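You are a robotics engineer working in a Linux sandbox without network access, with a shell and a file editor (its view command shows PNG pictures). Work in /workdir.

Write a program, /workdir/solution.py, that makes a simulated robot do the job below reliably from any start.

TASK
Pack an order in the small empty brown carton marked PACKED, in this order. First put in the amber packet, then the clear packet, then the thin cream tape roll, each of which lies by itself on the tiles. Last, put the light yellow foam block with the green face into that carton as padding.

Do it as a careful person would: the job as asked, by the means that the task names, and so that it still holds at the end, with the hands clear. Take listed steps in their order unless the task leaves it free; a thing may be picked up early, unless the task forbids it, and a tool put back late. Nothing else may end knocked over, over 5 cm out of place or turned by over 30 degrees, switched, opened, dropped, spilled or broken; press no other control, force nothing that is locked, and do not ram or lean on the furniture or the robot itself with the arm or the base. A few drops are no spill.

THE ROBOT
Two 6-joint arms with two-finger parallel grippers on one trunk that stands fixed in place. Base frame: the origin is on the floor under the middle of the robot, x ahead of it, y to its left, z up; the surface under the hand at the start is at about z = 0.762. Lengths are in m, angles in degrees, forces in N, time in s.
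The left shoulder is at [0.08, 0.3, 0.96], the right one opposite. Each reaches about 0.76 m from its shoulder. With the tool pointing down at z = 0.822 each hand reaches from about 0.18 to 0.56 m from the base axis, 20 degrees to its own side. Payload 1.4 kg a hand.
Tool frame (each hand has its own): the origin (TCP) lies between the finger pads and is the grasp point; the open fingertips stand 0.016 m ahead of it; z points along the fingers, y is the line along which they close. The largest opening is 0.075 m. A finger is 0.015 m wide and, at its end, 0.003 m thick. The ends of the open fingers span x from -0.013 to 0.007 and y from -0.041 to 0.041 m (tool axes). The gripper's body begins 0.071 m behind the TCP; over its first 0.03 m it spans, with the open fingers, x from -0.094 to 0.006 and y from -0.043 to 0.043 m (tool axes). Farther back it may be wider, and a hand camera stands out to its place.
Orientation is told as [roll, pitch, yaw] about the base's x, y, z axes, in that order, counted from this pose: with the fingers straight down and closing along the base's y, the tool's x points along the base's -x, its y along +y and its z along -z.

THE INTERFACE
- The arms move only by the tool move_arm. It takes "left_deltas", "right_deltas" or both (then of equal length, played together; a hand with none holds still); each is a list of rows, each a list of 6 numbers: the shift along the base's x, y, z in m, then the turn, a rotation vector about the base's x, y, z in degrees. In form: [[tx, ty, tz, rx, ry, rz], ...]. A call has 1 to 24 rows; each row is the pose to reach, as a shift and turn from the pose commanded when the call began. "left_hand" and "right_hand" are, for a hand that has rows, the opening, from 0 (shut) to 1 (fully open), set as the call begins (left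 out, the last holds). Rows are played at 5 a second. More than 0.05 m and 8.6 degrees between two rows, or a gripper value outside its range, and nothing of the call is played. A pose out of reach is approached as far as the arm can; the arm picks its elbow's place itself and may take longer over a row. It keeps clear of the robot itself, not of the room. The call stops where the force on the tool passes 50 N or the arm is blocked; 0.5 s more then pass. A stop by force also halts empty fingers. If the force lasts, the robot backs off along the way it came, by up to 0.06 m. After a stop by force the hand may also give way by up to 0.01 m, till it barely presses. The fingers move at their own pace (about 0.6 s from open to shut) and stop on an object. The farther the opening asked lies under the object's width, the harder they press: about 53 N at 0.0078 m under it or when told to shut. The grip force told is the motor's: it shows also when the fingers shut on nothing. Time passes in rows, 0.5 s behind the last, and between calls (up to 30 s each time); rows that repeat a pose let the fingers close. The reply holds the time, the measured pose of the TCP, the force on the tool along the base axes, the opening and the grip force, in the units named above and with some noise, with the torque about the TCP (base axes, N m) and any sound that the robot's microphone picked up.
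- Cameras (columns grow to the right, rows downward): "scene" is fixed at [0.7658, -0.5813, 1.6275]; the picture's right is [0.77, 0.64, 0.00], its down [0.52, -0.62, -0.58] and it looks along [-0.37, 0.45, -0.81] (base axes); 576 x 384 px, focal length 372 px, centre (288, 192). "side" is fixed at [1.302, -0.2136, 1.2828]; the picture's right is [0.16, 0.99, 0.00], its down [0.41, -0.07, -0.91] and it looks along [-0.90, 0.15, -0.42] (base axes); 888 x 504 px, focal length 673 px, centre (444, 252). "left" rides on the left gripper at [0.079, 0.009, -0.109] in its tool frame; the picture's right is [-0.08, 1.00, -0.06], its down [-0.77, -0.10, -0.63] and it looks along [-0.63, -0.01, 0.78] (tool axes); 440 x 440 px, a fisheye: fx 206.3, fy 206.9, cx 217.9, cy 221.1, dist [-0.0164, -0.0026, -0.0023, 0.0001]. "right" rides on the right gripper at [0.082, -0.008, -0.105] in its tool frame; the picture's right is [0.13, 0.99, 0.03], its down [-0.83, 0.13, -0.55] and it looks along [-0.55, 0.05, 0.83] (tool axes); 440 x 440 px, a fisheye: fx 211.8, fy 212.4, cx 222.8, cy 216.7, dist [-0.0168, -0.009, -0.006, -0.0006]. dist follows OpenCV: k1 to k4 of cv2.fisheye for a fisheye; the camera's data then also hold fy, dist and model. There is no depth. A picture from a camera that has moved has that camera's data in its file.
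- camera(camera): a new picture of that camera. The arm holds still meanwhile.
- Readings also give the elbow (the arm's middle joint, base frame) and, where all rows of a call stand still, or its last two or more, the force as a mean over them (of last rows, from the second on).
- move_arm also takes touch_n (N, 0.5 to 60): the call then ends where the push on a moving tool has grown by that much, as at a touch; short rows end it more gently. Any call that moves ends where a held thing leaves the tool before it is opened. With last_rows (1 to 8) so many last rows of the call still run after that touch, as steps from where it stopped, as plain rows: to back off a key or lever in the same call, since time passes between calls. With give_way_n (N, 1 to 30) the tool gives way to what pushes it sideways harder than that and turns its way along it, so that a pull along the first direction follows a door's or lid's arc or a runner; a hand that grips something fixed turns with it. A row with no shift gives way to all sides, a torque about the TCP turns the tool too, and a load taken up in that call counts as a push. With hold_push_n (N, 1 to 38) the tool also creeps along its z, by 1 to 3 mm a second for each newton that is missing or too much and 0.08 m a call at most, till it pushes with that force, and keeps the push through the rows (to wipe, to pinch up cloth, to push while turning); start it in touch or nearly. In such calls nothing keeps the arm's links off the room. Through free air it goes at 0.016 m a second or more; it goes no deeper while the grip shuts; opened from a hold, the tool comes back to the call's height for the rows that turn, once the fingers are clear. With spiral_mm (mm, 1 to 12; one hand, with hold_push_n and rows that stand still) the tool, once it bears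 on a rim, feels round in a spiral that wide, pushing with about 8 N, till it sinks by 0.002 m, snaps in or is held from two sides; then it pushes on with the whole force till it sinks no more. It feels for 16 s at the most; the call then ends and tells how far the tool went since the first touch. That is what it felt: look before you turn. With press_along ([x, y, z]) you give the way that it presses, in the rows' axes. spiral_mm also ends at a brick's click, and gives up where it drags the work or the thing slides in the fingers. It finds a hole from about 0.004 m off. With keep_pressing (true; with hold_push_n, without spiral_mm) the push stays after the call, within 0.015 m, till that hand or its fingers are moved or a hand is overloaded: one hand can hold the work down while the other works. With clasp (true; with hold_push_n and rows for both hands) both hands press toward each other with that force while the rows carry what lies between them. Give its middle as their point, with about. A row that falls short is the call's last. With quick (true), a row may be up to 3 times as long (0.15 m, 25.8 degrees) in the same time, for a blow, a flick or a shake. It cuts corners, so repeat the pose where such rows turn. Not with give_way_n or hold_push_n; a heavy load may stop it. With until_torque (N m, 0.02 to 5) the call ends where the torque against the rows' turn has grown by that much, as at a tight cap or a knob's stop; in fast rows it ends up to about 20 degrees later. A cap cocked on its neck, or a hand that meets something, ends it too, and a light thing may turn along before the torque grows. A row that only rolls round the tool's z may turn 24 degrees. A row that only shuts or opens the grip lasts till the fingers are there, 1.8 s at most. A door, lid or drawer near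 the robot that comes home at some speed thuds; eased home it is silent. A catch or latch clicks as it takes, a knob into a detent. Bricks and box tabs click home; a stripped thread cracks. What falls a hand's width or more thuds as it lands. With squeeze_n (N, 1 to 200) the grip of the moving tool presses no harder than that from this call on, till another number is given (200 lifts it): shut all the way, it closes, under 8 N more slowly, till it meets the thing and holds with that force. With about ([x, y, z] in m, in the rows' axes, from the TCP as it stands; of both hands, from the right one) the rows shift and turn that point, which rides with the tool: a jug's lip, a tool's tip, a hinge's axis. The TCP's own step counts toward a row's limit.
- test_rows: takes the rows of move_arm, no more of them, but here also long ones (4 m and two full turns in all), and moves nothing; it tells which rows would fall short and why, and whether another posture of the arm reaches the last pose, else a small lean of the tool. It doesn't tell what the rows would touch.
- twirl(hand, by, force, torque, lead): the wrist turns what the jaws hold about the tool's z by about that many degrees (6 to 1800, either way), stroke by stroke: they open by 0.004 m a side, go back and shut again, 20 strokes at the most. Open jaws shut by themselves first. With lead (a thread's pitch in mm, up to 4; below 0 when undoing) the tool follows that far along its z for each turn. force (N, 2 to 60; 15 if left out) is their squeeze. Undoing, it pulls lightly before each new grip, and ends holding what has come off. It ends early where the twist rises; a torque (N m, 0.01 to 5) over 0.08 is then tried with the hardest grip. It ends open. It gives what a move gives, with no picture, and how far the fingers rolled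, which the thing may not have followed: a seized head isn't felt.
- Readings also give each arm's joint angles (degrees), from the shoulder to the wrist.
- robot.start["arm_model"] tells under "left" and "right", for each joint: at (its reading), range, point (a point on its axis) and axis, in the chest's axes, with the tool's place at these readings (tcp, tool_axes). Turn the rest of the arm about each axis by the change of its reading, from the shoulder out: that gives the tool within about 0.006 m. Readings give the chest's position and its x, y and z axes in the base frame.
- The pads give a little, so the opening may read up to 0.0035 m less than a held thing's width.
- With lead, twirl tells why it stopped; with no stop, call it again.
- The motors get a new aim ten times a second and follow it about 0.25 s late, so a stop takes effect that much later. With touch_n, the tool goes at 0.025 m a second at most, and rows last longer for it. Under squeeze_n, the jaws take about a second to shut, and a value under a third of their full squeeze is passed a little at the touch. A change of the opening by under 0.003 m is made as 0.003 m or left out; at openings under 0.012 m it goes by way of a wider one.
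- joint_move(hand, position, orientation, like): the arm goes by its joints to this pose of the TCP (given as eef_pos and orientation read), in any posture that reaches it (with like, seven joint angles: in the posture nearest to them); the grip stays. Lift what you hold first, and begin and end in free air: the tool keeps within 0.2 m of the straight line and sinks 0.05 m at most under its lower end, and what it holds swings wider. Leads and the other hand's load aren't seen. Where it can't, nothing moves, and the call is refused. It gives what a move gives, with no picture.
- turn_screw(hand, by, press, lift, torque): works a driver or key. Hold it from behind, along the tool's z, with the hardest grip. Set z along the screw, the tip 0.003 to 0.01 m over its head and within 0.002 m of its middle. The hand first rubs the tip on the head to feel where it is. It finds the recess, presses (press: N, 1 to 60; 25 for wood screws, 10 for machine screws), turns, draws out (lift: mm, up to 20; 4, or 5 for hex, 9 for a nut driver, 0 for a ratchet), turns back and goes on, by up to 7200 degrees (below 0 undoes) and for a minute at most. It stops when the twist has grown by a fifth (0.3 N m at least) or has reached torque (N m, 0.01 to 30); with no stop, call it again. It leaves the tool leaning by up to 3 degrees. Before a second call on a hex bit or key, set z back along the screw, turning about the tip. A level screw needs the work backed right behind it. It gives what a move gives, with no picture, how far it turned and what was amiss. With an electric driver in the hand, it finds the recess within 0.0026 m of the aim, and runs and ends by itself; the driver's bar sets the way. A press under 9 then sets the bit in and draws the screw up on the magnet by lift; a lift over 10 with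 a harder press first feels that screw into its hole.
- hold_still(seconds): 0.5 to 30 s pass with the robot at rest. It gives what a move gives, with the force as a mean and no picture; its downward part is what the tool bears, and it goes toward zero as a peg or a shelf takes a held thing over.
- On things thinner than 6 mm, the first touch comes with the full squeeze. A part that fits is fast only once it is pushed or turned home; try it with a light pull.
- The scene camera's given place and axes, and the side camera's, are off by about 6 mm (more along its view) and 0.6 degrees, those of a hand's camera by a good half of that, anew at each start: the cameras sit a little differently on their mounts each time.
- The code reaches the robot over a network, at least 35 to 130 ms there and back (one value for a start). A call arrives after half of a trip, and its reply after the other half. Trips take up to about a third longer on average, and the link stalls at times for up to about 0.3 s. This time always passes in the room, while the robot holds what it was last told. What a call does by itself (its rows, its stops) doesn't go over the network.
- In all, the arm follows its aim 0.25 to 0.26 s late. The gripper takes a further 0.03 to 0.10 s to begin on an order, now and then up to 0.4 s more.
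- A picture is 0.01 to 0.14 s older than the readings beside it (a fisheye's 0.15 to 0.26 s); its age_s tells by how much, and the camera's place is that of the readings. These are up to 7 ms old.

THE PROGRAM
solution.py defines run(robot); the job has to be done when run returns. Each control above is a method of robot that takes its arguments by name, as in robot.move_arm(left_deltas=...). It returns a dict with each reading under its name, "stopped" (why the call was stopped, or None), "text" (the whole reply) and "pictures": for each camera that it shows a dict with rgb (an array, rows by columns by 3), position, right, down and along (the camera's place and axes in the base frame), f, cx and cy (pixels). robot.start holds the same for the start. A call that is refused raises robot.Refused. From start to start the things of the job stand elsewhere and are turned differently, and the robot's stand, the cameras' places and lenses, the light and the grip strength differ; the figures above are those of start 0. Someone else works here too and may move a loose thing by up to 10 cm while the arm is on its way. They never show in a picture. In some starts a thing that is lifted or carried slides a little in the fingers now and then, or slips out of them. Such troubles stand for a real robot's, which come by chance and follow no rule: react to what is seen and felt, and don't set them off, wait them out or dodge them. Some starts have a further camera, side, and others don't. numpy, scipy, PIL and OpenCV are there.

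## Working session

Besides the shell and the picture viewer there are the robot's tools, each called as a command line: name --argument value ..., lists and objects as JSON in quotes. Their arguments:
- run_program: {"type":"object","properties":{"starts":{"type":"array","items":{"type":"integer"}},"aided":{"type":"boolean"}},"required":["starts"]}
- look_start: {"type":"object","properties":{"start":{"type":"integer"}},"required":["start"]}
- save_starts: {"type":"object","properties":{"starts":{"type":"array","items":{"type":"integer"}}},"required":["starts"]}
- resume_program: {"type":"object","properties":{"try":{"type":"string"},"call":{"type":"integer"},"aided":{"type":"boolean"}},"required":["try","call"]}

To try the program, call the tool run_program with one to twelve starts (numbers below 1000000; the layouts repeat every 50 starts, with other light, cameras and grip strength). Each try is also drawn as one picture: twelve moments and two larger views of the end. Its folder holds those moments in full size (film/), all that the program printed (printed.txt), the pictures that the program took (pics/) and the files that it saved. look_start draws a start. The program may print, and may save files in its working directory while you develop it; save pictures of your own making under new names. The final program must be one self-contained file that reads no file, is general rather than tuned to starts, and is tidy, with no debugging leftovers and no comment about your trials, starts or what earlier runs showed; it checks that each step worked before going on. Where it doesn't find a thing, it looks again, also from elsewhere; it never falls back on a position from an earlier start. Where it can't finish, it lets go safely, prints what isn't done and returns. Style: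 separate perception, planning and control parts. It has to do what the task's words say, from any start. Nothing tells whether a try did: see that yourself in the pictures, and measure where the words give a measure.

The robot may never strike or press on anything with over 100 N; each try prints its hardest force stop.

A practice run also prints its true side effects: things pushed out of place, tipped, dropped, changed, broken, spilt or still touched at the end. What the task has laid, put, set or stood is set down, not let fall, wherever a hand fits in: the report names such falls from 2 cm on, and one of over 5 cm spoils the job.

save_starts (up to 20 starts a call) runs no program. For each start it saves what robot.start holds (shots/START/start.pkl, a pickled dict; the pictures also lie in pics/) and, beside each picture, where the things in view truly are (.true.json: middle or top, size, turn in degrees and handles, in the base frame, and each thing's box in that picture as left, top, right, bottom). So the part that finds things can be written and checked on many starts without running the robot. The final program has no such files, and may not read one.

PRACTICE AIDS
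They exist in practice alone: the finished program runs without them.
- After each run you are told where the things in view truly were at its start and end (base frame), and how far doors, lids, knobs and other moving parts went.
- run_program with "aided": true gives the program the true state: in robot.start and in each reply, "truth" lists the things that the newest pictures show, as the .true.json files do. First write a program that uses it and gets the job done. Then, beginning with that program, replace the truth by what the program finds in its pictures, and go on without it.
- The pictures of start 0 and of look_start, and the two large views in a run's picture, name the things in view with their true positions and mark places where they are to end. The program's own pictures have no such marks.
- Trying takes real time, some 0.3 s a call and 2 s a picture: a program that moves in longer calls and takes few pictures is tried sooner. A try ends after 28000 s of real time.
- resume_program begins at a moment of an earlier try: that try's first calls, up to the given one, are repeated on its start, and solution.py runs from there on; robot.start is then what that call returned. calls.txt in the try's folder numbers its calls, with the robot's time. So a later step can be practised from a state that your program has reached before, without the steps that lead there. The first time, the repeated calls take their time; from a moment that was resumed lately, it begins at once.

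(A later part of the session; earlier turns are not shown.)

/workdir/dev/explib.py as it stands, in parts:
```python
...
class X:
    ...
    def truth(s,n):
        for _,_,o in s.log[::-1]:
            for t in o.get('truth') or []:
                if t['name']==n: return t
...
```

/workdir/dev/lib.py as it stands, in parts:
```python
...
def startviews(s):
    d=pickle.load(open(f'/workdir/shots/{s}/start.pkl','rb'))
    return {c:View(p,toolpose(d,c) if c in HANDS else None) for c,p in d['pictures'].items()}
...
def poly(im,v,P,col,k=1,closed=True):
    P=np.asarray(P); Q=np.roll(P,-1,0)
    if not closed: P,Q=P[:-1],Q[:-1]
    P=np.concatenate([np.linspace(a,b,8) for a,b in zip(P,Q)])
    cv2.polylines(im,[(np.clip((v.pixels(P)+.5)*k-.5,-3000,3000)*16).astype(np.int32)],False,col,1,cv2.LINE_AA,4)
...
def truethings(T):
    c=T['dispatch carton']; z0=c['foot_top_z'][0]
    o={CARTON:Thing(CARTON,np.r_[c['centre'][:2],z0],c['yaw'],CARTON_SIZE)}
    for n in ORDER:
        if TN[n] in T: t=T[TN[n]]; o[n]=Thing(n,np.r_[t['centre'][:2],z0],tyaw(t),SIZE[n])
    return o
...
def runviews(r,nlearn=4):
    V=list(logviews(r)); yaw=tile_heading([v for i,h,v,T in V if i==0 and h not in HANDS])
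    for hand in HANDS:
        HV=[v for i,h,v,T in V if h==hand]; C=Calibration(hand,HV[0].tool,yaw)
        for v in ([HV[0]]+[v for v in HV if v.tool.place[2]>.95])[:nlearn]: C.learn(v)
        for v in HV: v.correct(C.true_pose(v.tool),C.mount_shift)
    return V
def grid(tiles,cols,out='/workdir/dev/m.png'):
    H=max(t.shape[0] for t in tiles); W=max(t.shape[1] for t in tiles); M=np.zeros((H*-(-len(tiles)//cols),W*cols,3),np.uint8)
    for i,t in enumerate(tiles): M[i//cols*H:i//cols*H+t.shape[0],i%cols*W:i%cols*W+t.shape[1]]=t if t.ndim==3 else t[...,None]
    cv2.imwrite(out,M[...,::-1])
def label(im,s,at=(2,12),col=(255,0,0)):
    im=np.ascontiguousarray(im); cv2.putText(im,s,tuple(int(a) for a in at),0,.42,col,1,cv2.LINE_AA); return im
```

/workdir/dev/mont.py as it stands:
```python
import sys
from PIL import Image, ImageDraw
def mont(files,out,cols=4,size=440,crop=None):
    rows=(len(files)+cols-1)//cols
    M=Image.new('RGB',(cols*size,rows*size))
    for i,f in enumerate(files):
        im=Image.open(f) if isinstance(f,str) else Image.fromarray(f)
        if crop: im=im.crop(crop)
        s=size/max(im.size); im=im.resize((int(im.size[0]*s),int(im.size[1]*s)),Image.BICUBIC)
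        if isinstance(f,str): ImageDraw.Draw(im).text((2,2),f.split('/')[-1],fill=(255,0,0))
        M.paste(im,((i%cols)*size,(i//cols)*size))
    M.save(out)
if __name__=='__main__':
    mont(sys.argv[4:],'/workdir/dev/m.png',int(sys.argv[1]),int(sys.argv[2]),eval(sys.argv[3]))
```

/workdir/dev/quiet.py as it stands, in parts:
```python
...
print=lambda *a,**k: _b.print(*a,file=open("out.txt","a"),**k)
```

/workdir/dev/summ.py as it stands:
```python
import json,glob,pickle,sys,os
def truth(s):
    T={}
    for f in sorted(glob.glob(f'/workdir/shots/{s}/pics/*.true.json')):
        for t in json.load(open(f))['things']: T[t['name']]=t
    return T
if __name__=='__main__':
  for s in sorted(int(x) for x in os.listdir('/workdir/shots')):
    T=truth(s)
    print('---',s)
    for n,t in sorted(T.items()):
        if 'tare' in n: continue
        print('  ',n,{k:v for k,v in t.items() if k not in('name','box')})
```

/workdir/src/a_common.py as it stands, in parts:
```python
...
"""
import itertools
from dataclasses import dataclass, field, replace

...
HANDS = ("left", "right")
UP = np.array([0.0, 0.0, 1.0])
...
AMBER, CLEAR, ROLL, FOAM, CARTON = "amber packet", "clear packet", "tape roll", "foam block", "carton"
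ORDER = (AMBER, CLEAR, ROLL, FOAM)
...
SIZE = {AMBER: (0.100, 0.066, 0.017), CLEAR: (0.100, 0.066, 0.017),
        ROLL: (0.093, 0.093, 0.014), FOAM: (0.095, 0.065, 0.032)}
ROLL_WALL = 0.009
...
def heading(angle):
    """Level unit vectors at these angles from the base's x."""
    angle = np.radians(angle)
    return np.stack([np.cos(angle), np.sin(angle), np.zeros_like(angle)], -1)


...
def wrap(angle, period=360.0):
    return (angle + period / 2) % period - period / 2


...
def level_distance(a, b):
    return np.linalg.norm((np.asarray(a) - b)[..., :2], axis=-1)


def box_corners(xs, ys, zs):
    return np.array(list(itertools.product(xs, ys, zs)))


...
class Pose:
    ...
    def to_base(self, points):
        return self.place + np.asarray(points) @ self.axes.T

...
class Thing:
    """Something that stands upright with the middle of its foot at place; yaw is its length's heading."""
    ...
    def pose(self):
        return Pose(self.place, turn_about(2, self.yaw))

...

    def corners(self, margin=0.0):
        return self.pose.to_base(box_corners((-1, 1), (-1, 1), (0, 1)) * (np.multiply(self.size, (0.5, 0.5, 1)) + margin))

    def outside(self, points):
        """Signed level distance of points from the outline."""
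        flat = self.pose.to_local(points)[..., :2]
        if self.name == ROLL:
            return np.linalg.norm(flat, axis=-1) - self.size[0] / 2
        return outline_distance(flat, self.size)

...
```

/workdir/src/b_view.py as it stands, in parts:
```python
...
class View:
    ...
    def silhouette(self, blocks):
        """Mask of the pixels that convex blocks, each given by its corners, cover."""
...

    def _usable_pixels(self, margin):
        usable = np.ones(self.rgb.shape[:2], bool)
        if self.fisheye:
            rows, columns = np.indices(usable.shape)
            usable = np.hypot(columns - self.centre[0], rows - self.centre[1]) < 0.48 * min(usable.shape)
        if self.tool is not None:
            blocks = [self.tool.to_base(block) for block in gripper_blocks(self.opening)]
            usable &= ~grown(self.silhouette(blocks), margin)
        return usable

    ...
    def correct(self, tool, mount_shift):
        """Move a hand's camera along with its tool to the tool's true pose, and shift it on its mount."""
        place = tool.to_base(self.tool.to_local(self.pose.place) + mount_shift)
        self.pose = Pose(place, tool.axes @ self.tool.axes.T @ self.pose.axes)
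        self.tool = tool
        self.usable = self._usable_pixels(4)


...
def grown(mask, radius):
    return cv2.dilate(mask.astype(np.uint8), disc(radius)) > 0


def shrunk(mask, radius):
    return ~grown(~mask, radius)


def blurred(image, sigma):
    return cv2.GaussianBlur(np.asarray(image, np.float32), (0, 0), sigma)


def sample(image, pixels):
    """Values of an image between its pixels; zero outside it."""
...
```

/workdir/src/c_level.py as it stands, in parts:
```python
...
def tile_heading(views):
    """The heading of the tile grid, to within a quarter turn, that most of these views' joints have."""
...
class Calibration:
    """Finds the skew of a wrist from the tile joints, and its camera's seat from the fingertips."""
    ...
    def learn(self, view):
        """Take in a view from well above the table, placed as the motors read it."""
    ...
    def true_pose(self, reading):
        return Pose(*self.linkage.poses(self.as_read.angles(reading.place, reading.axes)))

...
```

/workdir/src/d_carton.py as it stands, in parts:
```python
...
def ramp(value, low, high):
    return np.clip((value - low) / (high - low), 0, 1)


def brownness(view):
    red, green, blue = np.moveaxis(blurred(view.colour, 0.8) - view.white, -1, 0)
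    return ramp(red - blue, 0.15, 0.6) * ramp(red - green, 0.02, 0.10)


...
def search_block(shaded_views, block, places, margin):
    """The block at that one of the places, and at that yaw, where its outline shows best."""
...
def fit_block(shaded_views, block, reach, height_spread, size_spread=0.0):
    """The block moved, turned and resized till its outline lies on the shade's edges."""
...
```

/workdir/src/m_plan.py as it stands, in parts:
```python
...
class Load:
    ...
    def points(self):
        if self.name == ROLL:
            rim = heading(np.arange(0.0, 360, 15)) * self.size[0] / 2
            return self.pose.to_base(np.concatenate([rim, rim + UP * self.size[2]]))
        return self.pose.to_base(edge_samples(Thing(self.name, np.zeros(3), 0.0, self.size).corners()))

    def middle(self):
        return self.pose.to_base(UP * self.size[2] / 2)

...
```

View /workdir/dev/m.png

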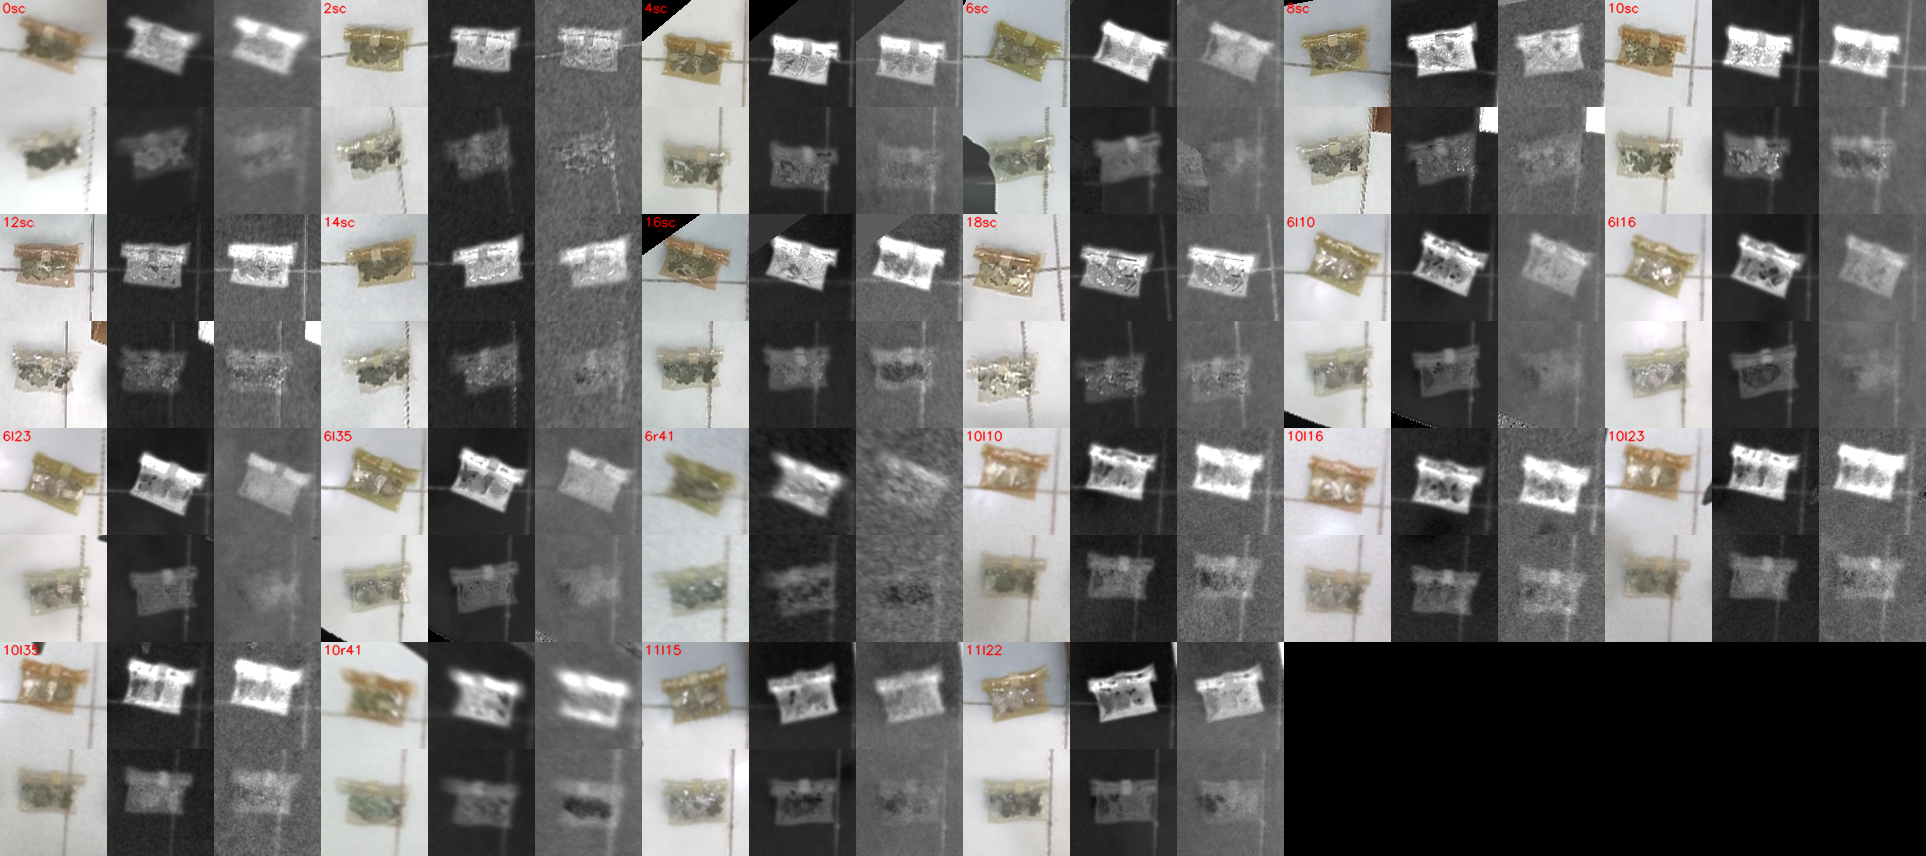

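```bash
cd /workdir && cat > src/e_things.py <<'E'
# ---- The things on the table, found in a view from above ----

class TopView:
    """A view's colours on a level square, less the colour of the bare ground around each spot."""

    CELL = 0.002

    def __init__(self, view, middle, half_side, hiding):
        steps = np.arange(-half_side, half_side, self.CELL)
        self.points = middle + np.stack([*np.meshgrid(steps, steps), np.zeros((len(steps),) * 2)], -1)
        pixels = view.pixels(self.points)
        hidden = view.silhouette([thing.hull(0.004) for thing in hiding])
        sight = view.pose.place - self.points
        sharp = sight[..., 2] / np.sum(sight ** 2, -1) * view.focal.mean() > 1 / 0.0055
        self.seen = (sample(view.usable & ~hidden, pixels) > 0.9) & sharp
        colour = sample(view.colour, pixels) - view.white
        self.pale = self.seen & (colour.mean(-1) > -0.75) & (np.ptp(colour, axis=-1) < 0.22)
        self.colour = (colour - self._ground(colour)) * self.seen[..., None]
        red, green, blue = np.moveaxis(self.colour, -1, 0)
        self.yellow, self.green, self.grey = green - blue, green - red, self.colour.mean(-1)

    def _ground(self, colour):
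        weights = self.pale.astype(np.float32)
        for sigma, tolerance in ((0.06, 0.06), (0.04, 0.04), (0.025, 0.04)):
            ground = wide_blur(colour * weights[..., None], sigma / self.CELL)
            ground /= wide_blur(weights, sigma / self.CELL)[..., None] + 1e-4
            tint = np.ptp(blurred((colour - ground) * self.seen[..., None], 2), axis=-1)
            weights = self.pale * np.exp(-(tint / tolerance) ** 2)
        return ground

    def round_mean(self, image, inner, outer):
        """The mean over what is seen of a ring with these radii around each spot."""
        steps = np.arange(-round(outer / self.CELL), round(outer / self.CELL) + 1) * self.CELL
        radius = np.hypot(*np.meshgrid(steps, steps))
        kernel = ((radius >= inner) & (radius <= outer)).astype(np.float32)
        total, seen = (cv2.filter2D(np.float32(part), -1, kernel / kernel.sum(), borderType=cv2.BORDER_CONSTANT)
                       for part in (image * self.seen, self.seen))
        return total / np.maximum(seen, 0.5)

    def peaks(self, score, least):
        """The cells where the score has a peak above this value, best first."""
        cells = np.argwhere((score > least) & (score == ndimage.maximum_filter(score, 25)))
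        return [tuple(cell) for cell in cells[np.argsort(-score[tuple(cells.T)])][:6]]

    def patch(self, mask, cell, radius):
        """The largest solid piece of the mask within this radius of the cell."""
        near = level_distance(self.points, self.points[cell]) < radius
        solid = ndimage.binary_fill_holes(shrunk(grown(mask & self.seen & near, 1), 1))
        labels, count = ndimage.label(grown(shrunk(solid, 3), 3))
        return labels == 1 + np.argmax(np.bincount(labels.ravel(), minlength=count + 2)[1:])

    def rectangle(self, patch):
        """Yaw, length and width of the least rectangle round a patch."""
        _, sides, angle = cv2.minAreaRect(cv2.findNonZero(patch.astype(np.uint8)))
        return angle + 90.0 * (sides[1] > sides[0]), max(sides) * self.CELL, min(sides) * self.CELL

    def wholeness(self, patch):
        """How much of a patch's border is in sight."""
        return self.seen[grown(patch, 3) & ~patch].mean()

    def at(self, image, points):
        return sample(image, (points - self.points[0, 0])[..., :2] / self.CELL)


def wide_blur(image, sigma):
    small = cv2.resize(np.float32(image), None, fx=0.25, fy=0.25, interpolation=cv2.INTER_AREA)
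    return cv2.resize(blurred(small, sigma / 4), image.shape[1::-1])


def find_packets(view, middle, half_side, hiding):
    """Packets are tinted, mottled patches of their size; the amber one is tinted far more."""
    top = TopView(view, middle + 0.008 * UP, half_side, hiding)
    yellow = blurred(top.yellow, 1.2)
    mottle = np.abs(blurred(top.grey, 0.8) - blurred(top.grey, 3))
    on_tiles = top.round_mean(top.pale, 0.055, 0.075) > 0.55 * top.round_mean(top.seen, 0.055, 0.075)
    found = []
    for name, low, high in ((AMBER, 0.11, 0.22), (CLEAR, 0.015, 0.06)):
        tinted = ramp(yellow, low, high)
        score = (top.round_mean(tinted, 0, 0.034) - top.round_mean(tinted, 0.052, 0.07)) * on_tiles
        for cell in top.peaks(score, 0.25):
            patch = top.patch(tinted > 0.4, cell, 0.062)
            if patch.sum() * top.CELL ** 2 < 0.0012:
                continue
            yaw, length, width = top.rectangle(patch)
            core = shrunk(patch & top.seen, 2)
            if not core.any():
                continue
            place = np.append(top.points[patch].mean(0)[:2], middle[2])
            t = Thing(name, place, yaw, SIZE[name], score[cell] * top.wholeness(patch))
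            t.__dict__['dbg'] = dict(sc=score[cell], whole=top.wholeness(patch), L=length, W=width, A=patch.sum() * top.CELL ** 2*100, mot=mottle[core].mean(), y=np.percentile(yellow[patch],75), g=np.median(top.green[patch]), d=np.mean(top.grey[patch]))
            found.append(t)
            top.seen &= ~grown(patch, 4)
    return found


def find_rolls(view, middle, half_side, hiding):
    """The roll is a cream ring of its size with paler ground inside and outside."""
    radius, height = (SIZE[ROLL][0] - ROLL_WALL) / 2, SIZE[ROLL][2]
    top = TopView(view, middle + height / 2 * UP, half_side, hiding)
    cream = ramp(top.yellow, 0.03, 0.15)
    beside = np.maximum(top.round_mean(cream, 0, radius - 0.014), top.round_mean(cream, radius + 0.014, radius + 0.022))
    ways, radii = heading(np.arange(0.0, 360, 10)), radius + np.arange(-0.018, 0.0181, 0.002)
    found = []
    for cell in top.peaks(top.round_mean(cream, radius - 0.004, radius + 0.004) - beside, 0.3):
        place = top.points[cell]
        spokes = place + ways[:, None] * radii[:, None]
        profile, seen = top.at(cream, spokes), top.at(top.seen, spokes).min(-1) > 0.9
        crisp = seen & (profile[:, 6:-6].max(-1) - profile[:, [0, -1]].max(-1) > 0.4)
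        if crisp.sum() < max(10, 0.6 * seen.sum()):
            continue
        misses = profile[crisp] @ radii / profile[crisp].sum(-1) - radius
        shift = np.linalg.lstsq(ways[crisp, :2], misses, rcond=None)[0]
        t = Thing(ROLL, np.append(place[:2] + shift, middle[2]), 0.0, SIZE[ROLL], crisp.mean())
        t.__dict__['dbg'] = dict(sc=crisp.mean(), seen=seen.mean(), y=np.median(top.at(top.yellow, spokes).max(-1)[crisp]), r=np.mean(misses)*1000)
        found.append(t)
    return found


def foaminess(view):
    """The foam's green face and yellow body."""
    red, green, blue = np.moveaxis(blurred(view.colour, 0.8) - view.white, -1, 0)
    face = ramp(green - red, 0.06, 0.25) * ramp(green - blue, 0.02, 0.12)
    body = ramp(green - blue, 0.2, 0.5) * ramp((green - blue) - 2 * (red - green), 0.0, 0.2)
    return np.minimum(face + body, 1)


def find_foams(view, middle, half_side, hiding):
    """The foam is a green and yellow block of its size, lying on any of its faces."""
    length, width, height = SIZE[FOAM]
    top = TopView(view, middle + height / 2 * UP, half_side, hiding)
    view = view.without([thing.hull(0.002) for thing in hiding])
    shaded_views = [(view, foaminess(view))]
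    foamy = sample(shaded_views[0][1], view.pixels(top.points))
    on_tiles = top.round_mean(top.pale, 0.075, 0.095) > 0.4 * top.round_mean(top.seen, 0.075, 0.095)
    found = []
    for cell in top.peaks((top.round_mean(foamy, 0, 0.045) - top.round_mean(foamy, 0.075, 0.095)) * on_tiles, 0.25):
        near = np.arange(-0.024, 0.025, 0.006)
        places = top.points[cell] + box_corners(near, near, [-height / 2])
        fits = []
        for size in ((length, width, height), (length, height, width), (width, height, length)):
            rough = search_block(shaded_views, Thing(FOAM, middle, 0.0, size), places, 0.007)
            fits.append(fit_block(shaded_views, rough, 0.008, 0.004))
        t = max(fits, key=lambda fit: fit.score + 0.1 * (fit.size[2] == height))
        t.__dict__['dbg'] = dict(sc=fits[0].score, s1=fits[1].score, s2=fits[2].score, z=(t.place[2]-middle[2])*1000)
        found.append(t)
    return found


E
python3 - <<'E'
s=open('/workdir/src/a_common.py').read()
old=s[s.index("    def corners(self"):s.index("    def outside(self")]
s=s.replace(old,'''    def hull(self, margin=0.0):
        """Points whose convex hull is the thing, grown by the margin."""
        corners = box_corners((-1, 1), (-1, 1), (0, 1))
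        if self.name == ROLL:
            corners = np.concatenate([heading(np.arange(0.0, 360, 20)) + z * UP for z in (0, 1)])
        return self.pose.to_base(corners * (np.multiply(self.size, (0.5, 0.5, 1)) + margin))

''').replace("import itertools\n","import copy\nimport itertools\n")
open('/workdir/src/a_common.py','w').write(s)
s=open('/workdir/src/b_view.py').read()
s=s.replace('''    def _usable_pixels(self''','''    def without(self, blocks):
        """This view with what these convex blocks cover left out."""
        view = copy.copy(self)
        view.usable = self.usable & ~self.silhouette(blocks)
        return view

    def _usable_pixels(self''')
open('/workdir/src/b_view.py','w').write(s)
s=open('/workdir/src/d_carton.py').read()
s=s.replace("ramp(red - blue, 0.15, 0.6)","ramp(red - blue, 0.12, 0.45)")
open('/workdir/src/d_carton.py','w').write(s)
E
cd dev && cat > t_find.py <<'E'
from lib import *
def items():
    for s in range(20):
        V=startviews(s); y=tile_heading([V['scene'],V['side']])
        for h in HANDS:
            C=Calibration(h,V[h].tool,y); C.learn(V[h]); V[h].correct(C.true_pose(V[h].tool),C.mount_shift)
        for c in V: yield f'{s}{c[:2]}',V[c],truth(s)
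    for r in ('004_start6','004_start10','004_start11'):
        for i,h,v,T in runviews('../runs/'+r)[4::2]: yield f'{r[9:]}{h[0]}{i}',v,T
R=[]
for name,v,T in items():
    W=truethings(T); mid=np.array([.5,-.05,W[CARTON].place[2]]); t0=time.time()
    C=fit_block([(v,brownness(v))],W[CARTON],.02,.003); hid=[C]
    F=[f for f in find_foams(v,mid,.45,hid)]; hid+=[f for f in F if f.score>.4]
    Ro=find_rolls(v,mid,.45,hid); hid+=Ro
    for t in F+Ro+find_packets(v,mid,.45,hid):
        w=W[t.name]; R.append(dict(view=name,name=t.name,e=level_distance(t.place,w.place)*1000,dy=abs(wrap(t.yaw-w.yaw,180)),p=t.place[:2].round(2).tolist(),**t.dbg))
print(time.time()-t0)
for n in ORDER:
    G=[r for r in R if r['name']==n and r['e']<45]; B=[r for r in R if r['name']==n and r['e']>=45]
    print('==',n,len(G),len(B))
    for k in G[0]:
        if k not in('view','name','p'): print('   ',k,' '.join('%.3f'%x for x in np.percentile([g[k] for g in G],(0,5,25,50,75,95,100))))
    for b in B[:28]: print('  FALSE',b['view'],b['p'],' '.join('%s %.3f'%(k,x) for k,x in b.items() if k not in('view','name','p','dy','e')))
E
python3 t_find.py
```

```text
1.0092666149139404
== amber packet 92 97
    e 0.447 2.837 6.718 10.790 16.375 27.688 31.478
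    dy 0.005 0.197 1.036 1.886 3.254 78.139 88.889
    sc 0.476 0.561 0.692 0.796 0.878 0.932 0.940
    whole 0.642 0.716 0.896 1.000 1.000 1.000 1.000
    L 0.052 0.062 0.090 0.097 0.100 0.107 0.114
    W 0.030 0.038 0.056 0.063 0.066 0.071 0.075
    A 0.124 0.200 0.356 0.471 0.522 0.571 0.603
    mot 0.038 0.049 0.060 0.068 0.077 0.084 0.110
    y 0.201 0.218 0.257 0.279 0.297 0.353 0.378
    g -0.158 -0.143 -0.108 -0.097 -0.073 -0.045 -0.032
    d -0.813 -0.661 -0.554 -0.511 -0.455 -0.346 -0.292
  FALSE 0sc [0.89, 0.25] sc 0.456 whole 1.000 L 0.099 W 0.093 A 0.812 mot 0.036 y 0.200 g -0.305 d -0.726
  FALSE 0si [0.76, 0.03] sc 0.534 whole 1.000 L 0.092 W 0.091 A 0.731 mot 0.059 y 0.309 g -0.296 d -1.258
  FALSE 0si [0.79, 0.33] sc 0.276 whole 0.772 L 0.117 W 0.075 A 0.653 mot 0.048 y 0.319 g -0.359 d -1.310
  FALSE 1sc [0.9, 0.06] sc 0.299 whole 1.000 L 0.106 W 0.062 A 0.535 mot 0.090 y 0.475 g -0.227 d -0.590
  FALSE 2sc [0.79, 0.16] sc 0.672 whole 0.770 L 0.100 W 0.084 A 0.746 mot 0.083 y 0.451 g -0.261 d -0.977
  FALSE 2si [0.8, 0.13] sc 0.731 whole 0.730 L 0.100 W 0.080 A 0.566 mot 0.074 y 0.409 g -0.312 d -0.799
  FALSE 3sc [0.77, -0.01] sc 0.502 whole 1.000 L 0.100 W 0.088 A 0.756 mot 0.047 y 0.322 g -0.256 d -0.584
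  FALSE 3sc [0.8, 0.24] sc 0.419 whole 1.000 L 0.104 W 0.081 A 0.732 mot 0.057 y 0.323 g -0.264 d -0.697
  FALSE 3si [0.3, -0.09] sc 0.717 whole 0.812 L 0.077 W 0.031 A 0.169 mot 0.152 y 0.310 g -0.111 d -0.745
  FALSE 4sc [0.82, -0.09] sc 0.924 whole 0.621 L 0.119 W 0.065 A 0.465 mot 0.100 y 0.479 g -0.240 d -0.945
  FALSE 4si [0.8, 0.09] sc 0.792 whole 1.000 L 0.101 W 0.073 A 0.676 mot 0.026 y 0.328 g -0.229 d -0.598
  FALSE 4si [0.39, 0.04] sc 0.736 whole 0.803 L 0.076 W 0.034 A 0.201 mot 0.029 y 0.210 g -0.013 d -0.402
  FALSE 4si [0.83, 0.32] sc 0.707 whole 0.795 L 0.112 W 0.074 A 0.730 mot 0.040 y 0.349 g -0.241 d -0.738
  FALSE 4si [0.87, -0.08] sc 0.608 whole 0.806 L 0.095 W 0.094 A 0.806 mot 0.070 y 0.430 g -0.220 d -1.357
  FALSE 4si [0.82, 0.2] sc 0.605 whole 0.748 L 0.118 W 0.074 A 0.815 mot 0.033 y 0.328 g -0.233 d -0.662
  FALSE 5sc [0.89, -0.02] sc 0.287 whole 1.000 L 0.118 W 0.056 A 0.372 mot 0.077 y 0.303 g -0.253 d -0.899
  FALSE 5si [0.8, 0.03] sc 0.909 whole 0.732 L 0.088 W 0.084 A 0.550 mot 0.082 y 0.279 g -0.266 d -0.658
  FALSE 6sc [0.9, -0.16] sc 0.510 whole 1.000 L 0.108 W 0.098 A 0.910 mot 0.052 y 0.398 g -0.209 d -1.054
  FALSE 6sc [0.79, -0.01] sc 0.314 whole 1.000 L 0.095 W 0.077 A 0.632 mot 0.021 y 0.337 g -0.259 d -0.458
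  FALSE 6sc [0.79, 0.06] sc 0.268 whole 0.399 L 0.082 W 0.037 A 0.240 mot 0.035 y 0.344 g -0.263 d -0.522
  FALSE 6si [0.67, 0.01] sc 0.672 whole 0.438 L 0.096 W 0.095 A 0.716 mot 0.047 y 0.319 g -0.269 d -0.917
  FALSE 6si [0.66, 0.09] sc 0.639 whole 0.471 L 0.064 W 0.041 A 0.188 mot 0.109 y 0.333 g -0.269 d -0.923
  FALSE 6si [0.8, -0.25] sc 0.625 whole 0.469 L 0.102 W 0.092 A 0.700 mot 0.043 y 0.313 g -0.199 d -1.014
  FALSE 7sc [0.88, 0.21] sc 0.549 whole 0.750 L 0.112 W 0.097 A 0.807 mot 0.067 y 0.344 g -0.322 d -0.760
  FALSE 7sc [0.82, -0.04] sc 0.491 whole 1.000 L 0.096 W 0.092 A 0.739 mot 0.022 y 0.335 g -0.328 d -0.555
  FALSE 7ri [0.51, -0.48] sc 0.737 whole 0.714 L 0.104 W 0.054 A 0.333 mot 0.017 y 0.196 g 0.128 d -0.798
  FALSE 7si [0.81, -0.03] sc 0.510 whole 1.000 L 0.096 W 0.089 A 0.748 mot 0.034 y 0.301 g -0.262 d -0.620
  FALSE 8si [0.82, -0.05] sc 0.594 whole 0.681 L 0.089 W 0.063 A 0.372 mot 0.078 y 0.310 g -0.300 d -1.085
== clear packet 101 221
    e 1.960 2.791 4.938 9.276 16.202 28.518 42.435
    dy 0.000 0.146 0.601 1.340 2.399 73.199 86.427
    sc 0.514 0.666 0.856 0.911 0.933 0.953 0.972
    whole 0.551 0.659 0.942 1.000 1.000 1.000 1.000
    L 0.039 0.065 0.098 0.102 0.105 0.111 0.114
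    W 0.027 0.040 0.064 0.068 0.070 0.073 0.078
    A 0.124 0.198 0.496 0.566 0.606 0.628 0.694
    mot 0.038 0.042 0.049 0.062 0.077 0.089 0.135
    y 0.069 0.077 0.088 0.097 0.116 0.142 0.148
    g -0.069 -0.037 -0.026 -0.020 -0.012 -0.001 0.003
    d -0.527 -0.491 -0.409 -0.361 -0.324 -0.256 -0.168
  FALSE 0sc [0.37, -0.38] sc 0.699 whole 0.685 L 0.073 W 0.030 A 0.170 mot 0.138 y 0.112 g -0.045 d -0.985
  FALSE 0sc [0.49, -0.46] sc 0.632 whole 1.000 L 0.090 W 0.087 A 0.536 mot 0.051 y 0.100 g 0.017 d -0.594
  FALSE 0sc [0.33, -0.48] sc 0.596 whole 1.000 L 0.097 W 0.043 A 0.254 mot 0.040 y 0.072 g -0.048 d -0.442
  FALSE 0sc [0.6, -0.39] sc 0.585 whole 1.000 L 0.096 W 0.053 A 0.393 mot 0.032 y 0.082 g 0.014 d -0.454
  FALSE 0sc [0.42, -0.15] sc 0.558 whole 0.875 L 0.092 W 0.046 A 0.296 mot 0.098 y 0.070 g -0.085 d -1.319
  FALSE 0ri [0.35, -0.38] sc 0.884 whole 0.722 L 0.077 W 0.061 A 0.316 mot 0.079 y 0.159 g -0.012 d -1.081
  FALSE 0ri [0.25, -0.17] sc 0.837 whole 0.619 L 0.097 W 0.033 A 0.234 mot 0.103 y 0.091 g 0.033 d -1.140
  FALSE 0ri [0.46, -0.42] sc 0.717 whole 0.721 L 0.061 W 0.041 A 0.200 mot 0.098 y 0.068 g -0.029 d -0.599
  FALSE 0ri [0.36, -0.48] sc 0.713 whole 1.000 L 0.094 W 0.042 A 0.298 mot 0.033 y 0.086 g -0.028 d -0.577
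  FALSE 0le [0.41, -0.02] sc 0.903 whole 0.611 L 0.088 W 0.035 A 0.227 mot 0.084 y 0.177 g -0.095 d -0.476
  FALSE 0le [0.26, 0.29] sc 0.694 whole 0.696 L 0.088 W 0.038 A 0.210 mot 0.097 y 0.062 g 0.003 d -0.911
  FALSE 0si [0.37, -0.42] sc 0.737 whole 0.740 L 0.061 W 0.034 A 0.142 mot 0.100 y 0.126 g -0.049 d -0.772
  FALSE 0si [0.3, -0.48] sc 0.659 whole 1.000 L 0.086 W 0.040 A 0.252 mot 0.012 y 0.050 g -0.018 d -0.253
  FALSE 0si [0.49, -0.47] sc 0.542 whole 1.000 L 0.102 W 0.084 A 0.666 mot 0.040 y 0.092 g 0.033 d -1.066
  FALSE 0si [0.46, -0.38] sc 0.425 whole 0.759 L 0.048 W 0.040 A 0.158 mot 0.066 y 0.055 g -0.011 d -0.299
  FALSE 0si [0.21, -0.46] sc 0.362 whole 1.000 L 0.092 W 0.081 A 0.590 mot 0.020 y 0.085 g 0.042 d -0.667
  FALSE 1sc [0.48, -0.32] sc 0.711 whole 1.000 L 0.071 W 0.049 A 0.274 mot 0.076 y 0.090 g -0.074 d -0.435
  FALSE 1sc [0.25, 0.16] sc 0.691 whole 1.000 L 0.122 W 0.054 A 0.502 mot 0.140 y 0.137 g 0.166 d -0.689
  FALSE 1sc [0.33, -0.45] sc 0.451 whole 1.000 L 0.108 W 0.063 A 0.381 mot 0.028 y 0.055 g -0.035 d -0.168
  FALSE 1sc [0.35, 0.37] sc 0.444 whole 1.000 L 0.049 W 0.035 A 0.155 mot 0.102 y 0.057 g -0.021 d -1.189
  FALSE 1sc [0.37, -0.27] sc 0.440 whole 1.000 L 0.050 W 0.039 A 0.128 mot 0.131 y 0.066 g -0.064 d -1.393
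  FALSE 1ri [0.53, -0.48] sc 0.967 whole 0.495 L 0.076 W 0.044 A 0.204 mot 0.040 y 0.079 g 0.044 d -0.576
  FALSE 1ri [0.47, -0.31] sc 0.607 whole 1.000 L 0.064 W 0.047 A 0.230 mot 0.074 y 0.081 g -0.043 d -0.460
  FALSE 1ri [0.25, -0.08] sc 0.583 whole 0.795 L 0.092 W 0.028 A 0.211 mot 0.054 y 0.132 g 0.120 d -0.482
  FALSE 1ri [0.24, -0.2] sc 0.449 whole 1.000 L 0.055 W 0.053 A 0.235 mot 0.114 y 0.052 g 0.042 d -1.283
  FALSE 1ri [0.39, -0.45] sc 0.412 whole 1.000 L 0.099 W 0.037 A 0.251 mot 0.030 y 0.054 g -0.014 d -0.161
  FALSE 1le [0.25, 0.13] sc 0.489 whole 0.875 L 0.092 W 0.036 A 0.273 mot 0.239 y 0.133 g 0.130 d -0.884
  FALSE 1si [0.5, -0.33] sc 0.618 whole 1.000 L 0.067 W 0.046 A 0.240 mot 0.072 y 0.078 g -0.151 d -0.441
== tape roll 100 1
    e 1.166 1.628 2.765 5.839 12.000 16.322 33.669
    dy 64.000 66.000 71.000 77.000 83.000 87.000 87.000
    sc 0.278 0.386 0.583 0.819 1.000 1.000 1.000
    seen 0.278 0.386 0.611 0.889 1.000 1.000 1.000
    y 0.125 0.151 0.173 0.188 0.224 0.265 0.378
    r -2.869 -2.463 -1.644 -1.206 -0.660 -0.124 0.838
  FALSE 10le [0.21, 0.15] sc 0.278 seen 0.333 y 0.193 r -2.295
== foam block 91 18
    e 0.566 2.105 5.043 10.353 15.370 22.574 38.547
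    dy 0.000 0.274 0.917 2.340 11.425 86.924 89.499
    sc 0.199 0.376 0.497 0.702 0.957 0.998 1.000
    s1 0.119 0.183 0.311 0.388 0.475 0.638 0.697
    s2 0.124 0.147 0.274 0.386 0.504 0.752 0.832
    z -16.251 -11.857 -6.669 -2.498 -0.827 0.986 3.419
  FALSE 1sc [0.25, 0.14] sc 0.288 s1 0.238 s2 0.191 z -0.010
  FALSE 1le [0.23, 0.24] sc 0.557 s1 0.443 s2 0.482 z 1.313
  FALSE 4le [0.23, 0.36] sc 0.165 s1 0.118 s2 0.114 z 1.733
  FALSE 6sc [0.51, 0.11] sc 0.355 s1 0.287 s2 0.306 z -0.878
  FALSE 7ri [0.53, -0.52] sc 0.136 s1 0.115 s2 0.066 z 1.464
  FALSE 10le [0.21, 0.2] sc 0.337 s1 0.281 s2 0.240 z 2.518
  FALSE 10si [0.2, 0.03] sc 0.292 s1 0.208 s2 0.108 z -4.878
  FALSE 10si [0.19, 0.0] sc 0.348 s1 0.292 s2 0.304 z -1.811
  FALSE 14sc [0.32, 0.18] sc 0.285 s1 0.161 s2 0.152 z 1.811
  FALSE 14le [0.25, 0.26] sc 0.572 s1 0.525 s2 0.449 z 1.565
  FALSE 14le [0.29, 0.13] sc 0.326 s1 0.307 s2 0.301 z -0.500
  FALSE 14si [0.3, 0.11] sc 0.204 s1 0.124 s2 0.284 z 2.523
  FALSE 14si [0.08, -0.18] sc 0.157 s1 0.122 s2 0.180 z 3.746
  FALSE 14si [0.09, -0.29] sc 0.171 s1 0.152 s2 0.146 z 7.321
  FALSE 6s5 [0.51, 0.11] sc 0.360 s1 0.306 s2 0.316 z -0.414
  FALSE 10l2 [0.17, 0.27] sc 0.228 s1 0.358 s2 0.294 z 1.054
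  FALSE 10l14 [0.22, 0.16] sc 0.343 s1 0.468 s2 0.381 z 0.906
  FALSE 10l19 [0.24, 0.16] sc 0.220 s1 0.225 s2 0.234 z -0.904
```

```bash
cd /workdir/dev && cat > t_col.py <<'E'
exec(open('t_find.py').read().split('R=[]')[0])
S={'top':[],'side':[],'carton':[],'ratio':[]}; tiles=[]
for name,v,T in items():
    W=truethings(T); f=W[FOAM]; c=blurred(v.colour,.8)-v.white
    C=fit_block([(v,brownness(v))],W[CARTON],.02,.003)
    m=v.silhouette([f.hull(.015)]); cm=v.silhouette([C.hull(.004)])
    ok=m&v.usable&~cm
    if m.sum()<300 or ok.sum()<.9*m.sum(): continue
    gr=c[...,1]-c[...,0]; gb=c[...,1]-c[...,2]; F=np.stack([gr,gb,c.mean(-1)],-1)
    top=shrunk(ok&(gr>.1),1); side=shrunk(ok&(gb>.25)&(gr<.02),1); cc=shrunk(cm&v.usable&(brownness(v)>.5),2)
    if top.sum()>20: S['top'].append(np.median(F[top],0))
    if side.sum()>10: S['side'].append(np.median(F[side],0))
    if cc.sum()>50: S['carton'].append(np.median(F[cc],0))
    if cc.sum()>50 and side.sum()>10: S['ratio'].append(S['side'][-1]/S['carton'][-1])
    r,cl=np.nonzero(m); a,b=int(r.mean()),int(cl.mean()); h=int(max(np.ptp(r),np.ptp(cl))*.6)
    tiles.append(label(cv2.resize(v.rgb[max(a-h,0):a+h,max(b-h,0):b+h],(130,130),interpolation=cv2.INTER_CUBIC),name))
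np.set_printoptions(precision=2)
for k,a in S.items(): print(k,len(a)); print(np.percentile(a,(0,5,50,95,100),axis=0).T)
grid(tiles[:60],12)
E
python3 t_col.py
```

```text
top 64
[[ 0.14  0.18  0.36  0.48  0.51]
 [ 0.12  0.14  0.27  0.4   0.46]
 [-1.58 -1.34 -1.01 -0.53 -0.33]]
side 58
[[-0.19 -0.19 -0.11 -0.06 -0.04]
 [ 0.3   0.4   0.54  0.66  0.7 ]
 [-1.32 -0.85 -0.59 -0.25 -0.18]]
carton 64
[[-0.39 -0.32 -0.24 -0.2  -0.2 ]
 [ 0.24  0.26  0.34  0.46  0.5 ]
 [-1.1  -1.05 -0.77 -0.55 -0.3 ]]
ratio 58
[[0.2  0.25 0.42 0.7  0.85]
 [0.84 1.01 1.58 1.99 2.07]
 [0.21 0.3  0.76 1.26 2.2 ]]
```

View /workdir/dev/m.png

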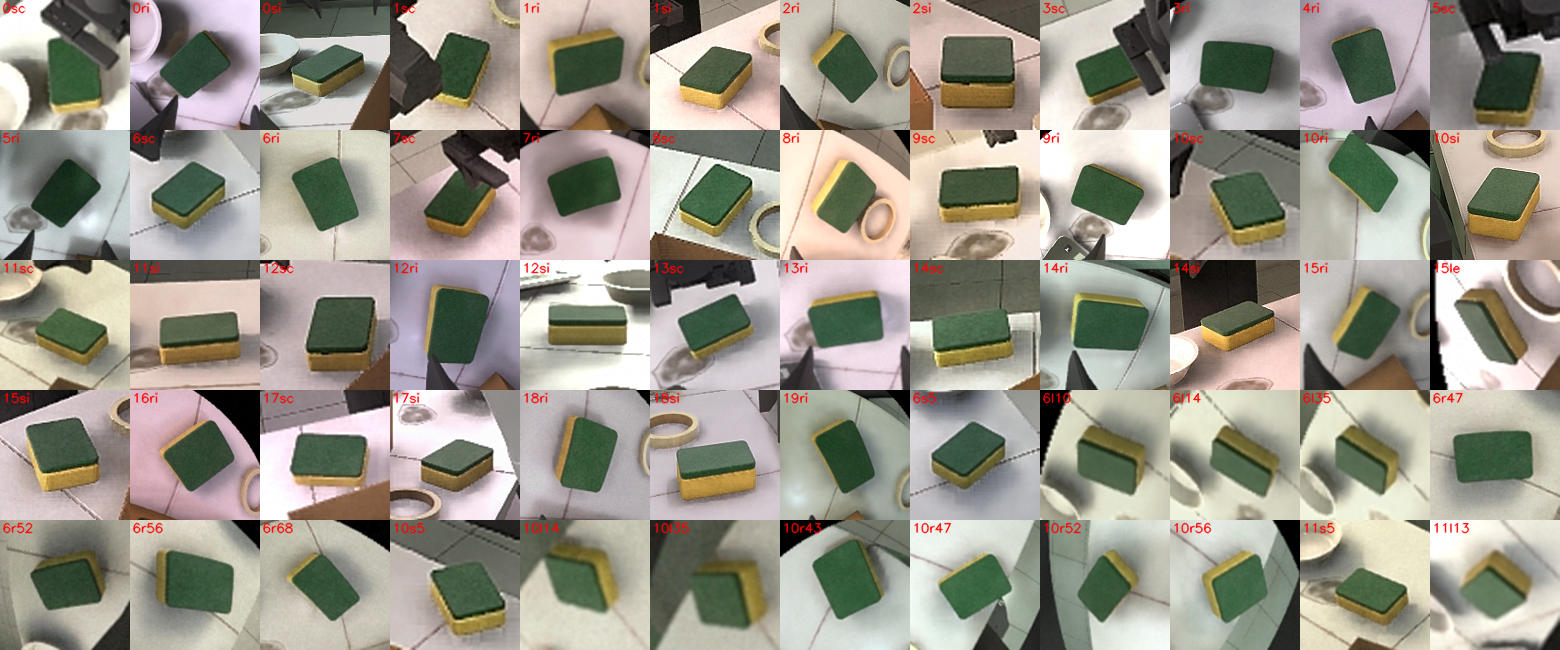

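```bash
cd /workdir/dev && cat e2.py; grep -v '^$' ../runs/003_start2/printed.txt | cut -c1-190 | head -40; cat > t_plate.py <<'E'
from lib import *
tiles=[]
P=Thing('p',np.array([.045,0,.80]),0.,(.2,.9,.05))
for s,c in ((0,'scene'),(17,'side'),(2,'scene'),(12,'side')):
    v=startviews(s)[c]; k=888/v.rgb.shape[1]; im=cv2.resize((255*(v.rgb/255.)**.6).astype(np.uint8),None,fx=k,fy=k); H=P.hull()
    poly(im,v,H[[1,3,7,5]],(255,0,0),k); poly(im,v,H[[0,2,6,4]],(0,255,0),k); tiles.append(im[:504])
grid(tiles,2)
E
python3 t_plate.py
```

```text
def run(robot):
    x=X(robot)
    try: body(x,robot)
    finally: x.save()
def syaw(t):
    if 'yaw' in t and 'size' in t: return t['yaw']
    c=np.array(t['corners']); a=c[1]-c[0]; b=c[2]-c[1]
    if np.hypot(*b[:2])>np.hypot(*a[:2]): a=b
    return np.degrees(np.arctan2(a[1],a[0]))
def body(x,robot):
    z0=x.truth('dispatch carton')['foot_top_z'][0]; print('table',z0,'tip contact at',z0+0.016)
    def tr(n):
        t=x.truth(n); print({k:v for k,v in t.items() if k!='box'})
    def down(h,c,R,hand):
        x.go(h,[c[0],c[1],z0+0.10],R,hand=hand,squeeze_n=200)
        x.go(h,[c[0],c[1],z0+0.06],R); x.go(h,[c[0],c[1],z0+0.06],R); x.cam(h)
        x.rel(h,[0,0,-0.066],n=12,touch_n=4)
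        x.rel(h,[0,0,0.003])
    def updown(h,n):
        x.rel(h,[0,0,0.07],n=5); x.cam(h); tr(n)
        x.rel(h,[0,0,-0.068],n=6); x.rel(h,[0,0,0],hand=1 if 'roll' not in n else .5); x.rel(h,[0,0,0.08],n=5); x.cam(h); tr(n)
    h='left'; n='clear tab packet'; t=x.truth(n); c=np.array(t['centre'])
    down(h,c,RZ(t['yaw'])@DOWN,1)
    for w in (0.05,0.04,0.03): x.rel(h,[0,0,0],hand=w/0.075)
    updown(h,n)
    n='amber tab packet'; t=x.truth(n); c=np.array(t['centre'])
    down(h,c,lean(-10,10)@RZ(t['yaw'])@DOWN,1)
    x.rel(h,[0,0,0],hand=0,squeeze_n=4);x.rel(h,[0,0,0],n=5)
    updown(h,n)
    x.go(h,[0.39,0.3,0.9],DOWN)
    h='right'; n='spare tape roll'; t=x.truth(n); c=np.array(t['centre'])
    R=RZ(70)@DOWN
    down(h,c+R[:,1]*0.04,R,0.5)
    x.rel(h,[0,0,0],hand=0,squeeze_n=12)
    updown(h,n)
    n='sponge'; t=x.truth(n); c=np.array(t['centre'])
    R=RZ((syaw(t)+70)%180-70)@DOWN
    x.go(h,[c[0],c[1],z0+0.10],R,hand=1,squeeze_n=200)
    x.go(h,[c[0],c[1],z0+0.06],R); x.go(h,[c[0],c[1],z0+0.06],R); x.cam(h)
    x.go(h,[c[0],c[1],z0+0.024],R)
    for w in (0.056,0.05,0.044): x.rel(h,[0,0,0],hand=w/0.075)
    updown(h,n)
    x.cam('left')
table 0.755 tip contact at 0.771
1 t 2.9 left [0.3814 0.1712 0.8588] err [ 0.4 -1.8  3.8] [-0.4 -0.4  0.3] F [-3.3, 3.1, 1.1] w 0.075 0.2 None []
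2 t 4.2 left [0.3816 0.1735 0.8167] err [0.6 0.5 1.7] [0.  0.2 0.1] F [3.8, -2.3, 0.5] w 0.075 0.0 None []
3 t 5.0 left [0.381  0.1728 0.8146] err [ 0.  -0.2 -0.4] [ 0.   0.  -0.1] F [0.5, -0.7, 1.6] w 0.075 0.0 None []
rel [0, 0, -0.066] 5 t 7.9 left [0.3823 0.1724 0.7713]  F [2.1, -2.5, 0.4] w 0.0749 0.0 stopped in row 10 (left hand): the force on the tool changed by as much as was asked; the commanded po
rel [0, 0, 0.003] 6 t 8.8 left [0.3819 0.1722 0.7715]  F [3.0, -2.0, -0.5] w 0.075 0.2 None []
rel [0, 0, 0] 7 t 9.8 left [0.3817 0.1721 0.7716]  F [2.3, -1.4, -1.2] w 0.0502 0.3 None []
rel [0, 0, 0] 8 t 15.5 left [0.3817 0.1726 0.7715]  F [2.6, -0.8, 0.0] w 0.0403 1.1 None []
rel [0, 0, 0] 9 t 17.1 left [0.381  0.1735 0.7719]  F [1.6, 0.0, -0.3] w 0.0305 1.0 None []
rel [0, 0, 0.07] 10 t 18.7 left [0.3771 0.1759 0.837 ]  F [-0.4, -0.4, -2.2] w 0.0305 0.6 None []
{'name': 'clear tab packet', 'centre': [0.382, 0.177, 0.824], 'corners': [[0.422, 0.139, 0.824], [0.402, 0.232, 0.82], [0.337, 0.202, 0.823], [0.357, 0.134, 0.823]], 'top_z': 0.838}
rel [0, 0, -0.068] 12 t 20.7 left [0.382  0.1731 0.7794]  F [-1.0, 0.8, 1.2] w 0.0305 0.1 None []
rel [0, 0, 0] 13 t 21.9 left [0.3818 0.1734 0.7775]  F [0.3, -0.5, 0.4] w 0.075 0.0 None []
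rel [0, 0, 0.08] 14 t 23.6 left [0.3776 0.176  0.8493]  F [-0.5, 0.6, -1.5] w 0.075 0.1 None []
{'name': 'clear tab packet', 'centre': [0.386, 0.175, 0.761], 'corners': [[0.428, 0.134, 0.761], [0.404, 0.233, 0.763], [0.339, 0.203, 0.759], [0.361, 0.129, 0.757]], 'top_z': 0.773}
16 t 25.6 left [0.5194 0.245  0.8656] err [ 1.4 -3.  10.6] [-0.3 -0.6  0.5] F [-7.6, 1.7, -0.8] w 0.075 0.1 None []
17 t 26.6 left [0.5216 0.2475 0.8183] err [ 3.6 -0.5  3.3] [-0.3 -0.4 -0.2] F [-2.9, 1.2, 2.0] w 0.075 0.0 None []
18 t 27.5 left [0.5169 0.2483 0.8121] err [-1.1  0.3 -2.9] [ 0.   0.2 -0.2] F [2.1, -1.0, 0.9] w 0.075 0.2 None []
rel [0, 0, -0.066] 20 t 30.2 left [0.5184 0.2479 0.778 ]  F [-0.8, -0.3, 0.1] w 0.075 0.1 stopped in row 9 (left hand): the force on the tool changed by as much as was asked; the commanded p
rel [0, 0, 0.003] 21 t 31.0 left [0.5185 0.248  0.7782]  F [0.1, 0.0, -0.1] w 0.075 0.0 None []
rel [0, 0, 0] 22 t 36.7 left [0.5188 0.248  0.7787]  F [1.0, -0.1, -0.5] w 0.0048 4.4 None []
rel [0, 0, 0] 23 t 38.3 left [0.5188 0.248  0.7787]  F [0.2, -0.3, 0.0] w 0.0049 5.2 None []
rel [0, 0, 0.07] 24 t 40.0 left [0.5133 0.2491 0.8401]  F [3.6, -0.7, -3.8] w 0.0046 3.1 None []
{'name': 'amber tab packet', 'centre': [0.522, 0.247, 0.821], 'corners': [[0.557, 0.285, 0.823], [0.494, 0.282, 0.834], [0.487, 0.219, 0.826], [0.54, 0.198, 0.824]], 'top_z': 0.836}
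rel [0, 0, -0.068] 26 t 42.0 left [0.5192 0.2482 0.788 ]  F [-2.9, 0.1, 1.9] w 0.0046 3.1 None []
rel [0, 0, 0] 27 t 43.4 left [0.5191 0.2483 0.7865]  F [-2.2, 0.2, 1.8] w 0.075 0.1 None []
rel [0, 0, 0.08] 28 t 45.1 left [0.516  0.2491 0.8542]  F [-0.7, 0.1, -2.3] w 0.075 0.1 None []
{'name': 'amber tab packet', 'centre': [0.528, 0.248, 0.764], 'corners': [[0.563, 0.291, 0.767], [0.496, 0.287, 0.764], [0.488, 0.217, 0.765], [0.555, 0.199, 0.764]], 'top_z': 0.775}
30 t 48.7 left [0.3952 0.2987 0.9052] err [ 5.2 -1.3  5.2] [ 1.3 -0.  -0.5] F [5.9, 0.3, 0.3] w 0.075 0.0 None []
31 t 51.5 right [0.3504 0.0157 0.8589] err [-0.  -3.   3.9] [ 0.3 -0.2 -0.6] F [-7.3, -7.4, -1.2] w 0.038 0.0 None []
32 t 52.6 right [0.3523 0.0207 0.8172] err [1.9 2.  2.2] [ 0.4 -0.3 -0. ] F [0.5, -1.3, 2.2] w 0.038 0.0 None []
33 t 53.5 right [0.3511 0.0192 0.815 ] err [0.7 0.5 0. ] [ 0.1 -0.   0.1] F [2.3, 4.1, 0.3] w 0.038 0.0 None []
rel [0, 0, -0.066] 35 t 54.6 right [0.3492 0.0169 0.8147]  F [-3.4, -3.6, -0.4] w 0.038 0.1 stopped in row 2 (right hand): the force on the tool changed by as much as was asked; the commande
rel [0, 0, 0.003] 36 t 55.4 right [0.3488 0.0166 0.8158]  F [-1.0, -1.5, -0.9] w 0.038 0.0 None []
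rel [0, 0, 0] 37 t 58.3 right [0.349  0.0181 0.8172]  F [-0.6, -0.4, -0.4] w 0.0 0.1 None []
rel [0, 0, 0.07] 38 t 59.9 right [0.3483 0.0177 0.879 ]  F [1.8, 0.6, -2.2] w 0.0 0.0 None []
{'name': 'spare tape roll', 'centre': [0.388, 0.005, 0.762], 'size': [0.093, 0.093, 0.014], 'yaw': -84.0, 'tilt': 0, 'foot_top_z': [0.755, 0.769]}
rel [0, 0, -0.068] 40 t 62.0 right [0.3512 0.0217 0.8286]  F [2.1, 2.1, 2.7] w 0.0 0.0 None []
rel [0, 0, 0] 41 t 63.0 right [0.3504 0.0212 0.8263]  F [3.1, 3.3, 1.0] w 0.038 0.1 None []
rel [0, 0, 0.08] 42 t 64.6 right [0.3494 0.0199 0.8941]  F [-0.8, -1.4, -2.5] w 0.038 0.1 None []
```

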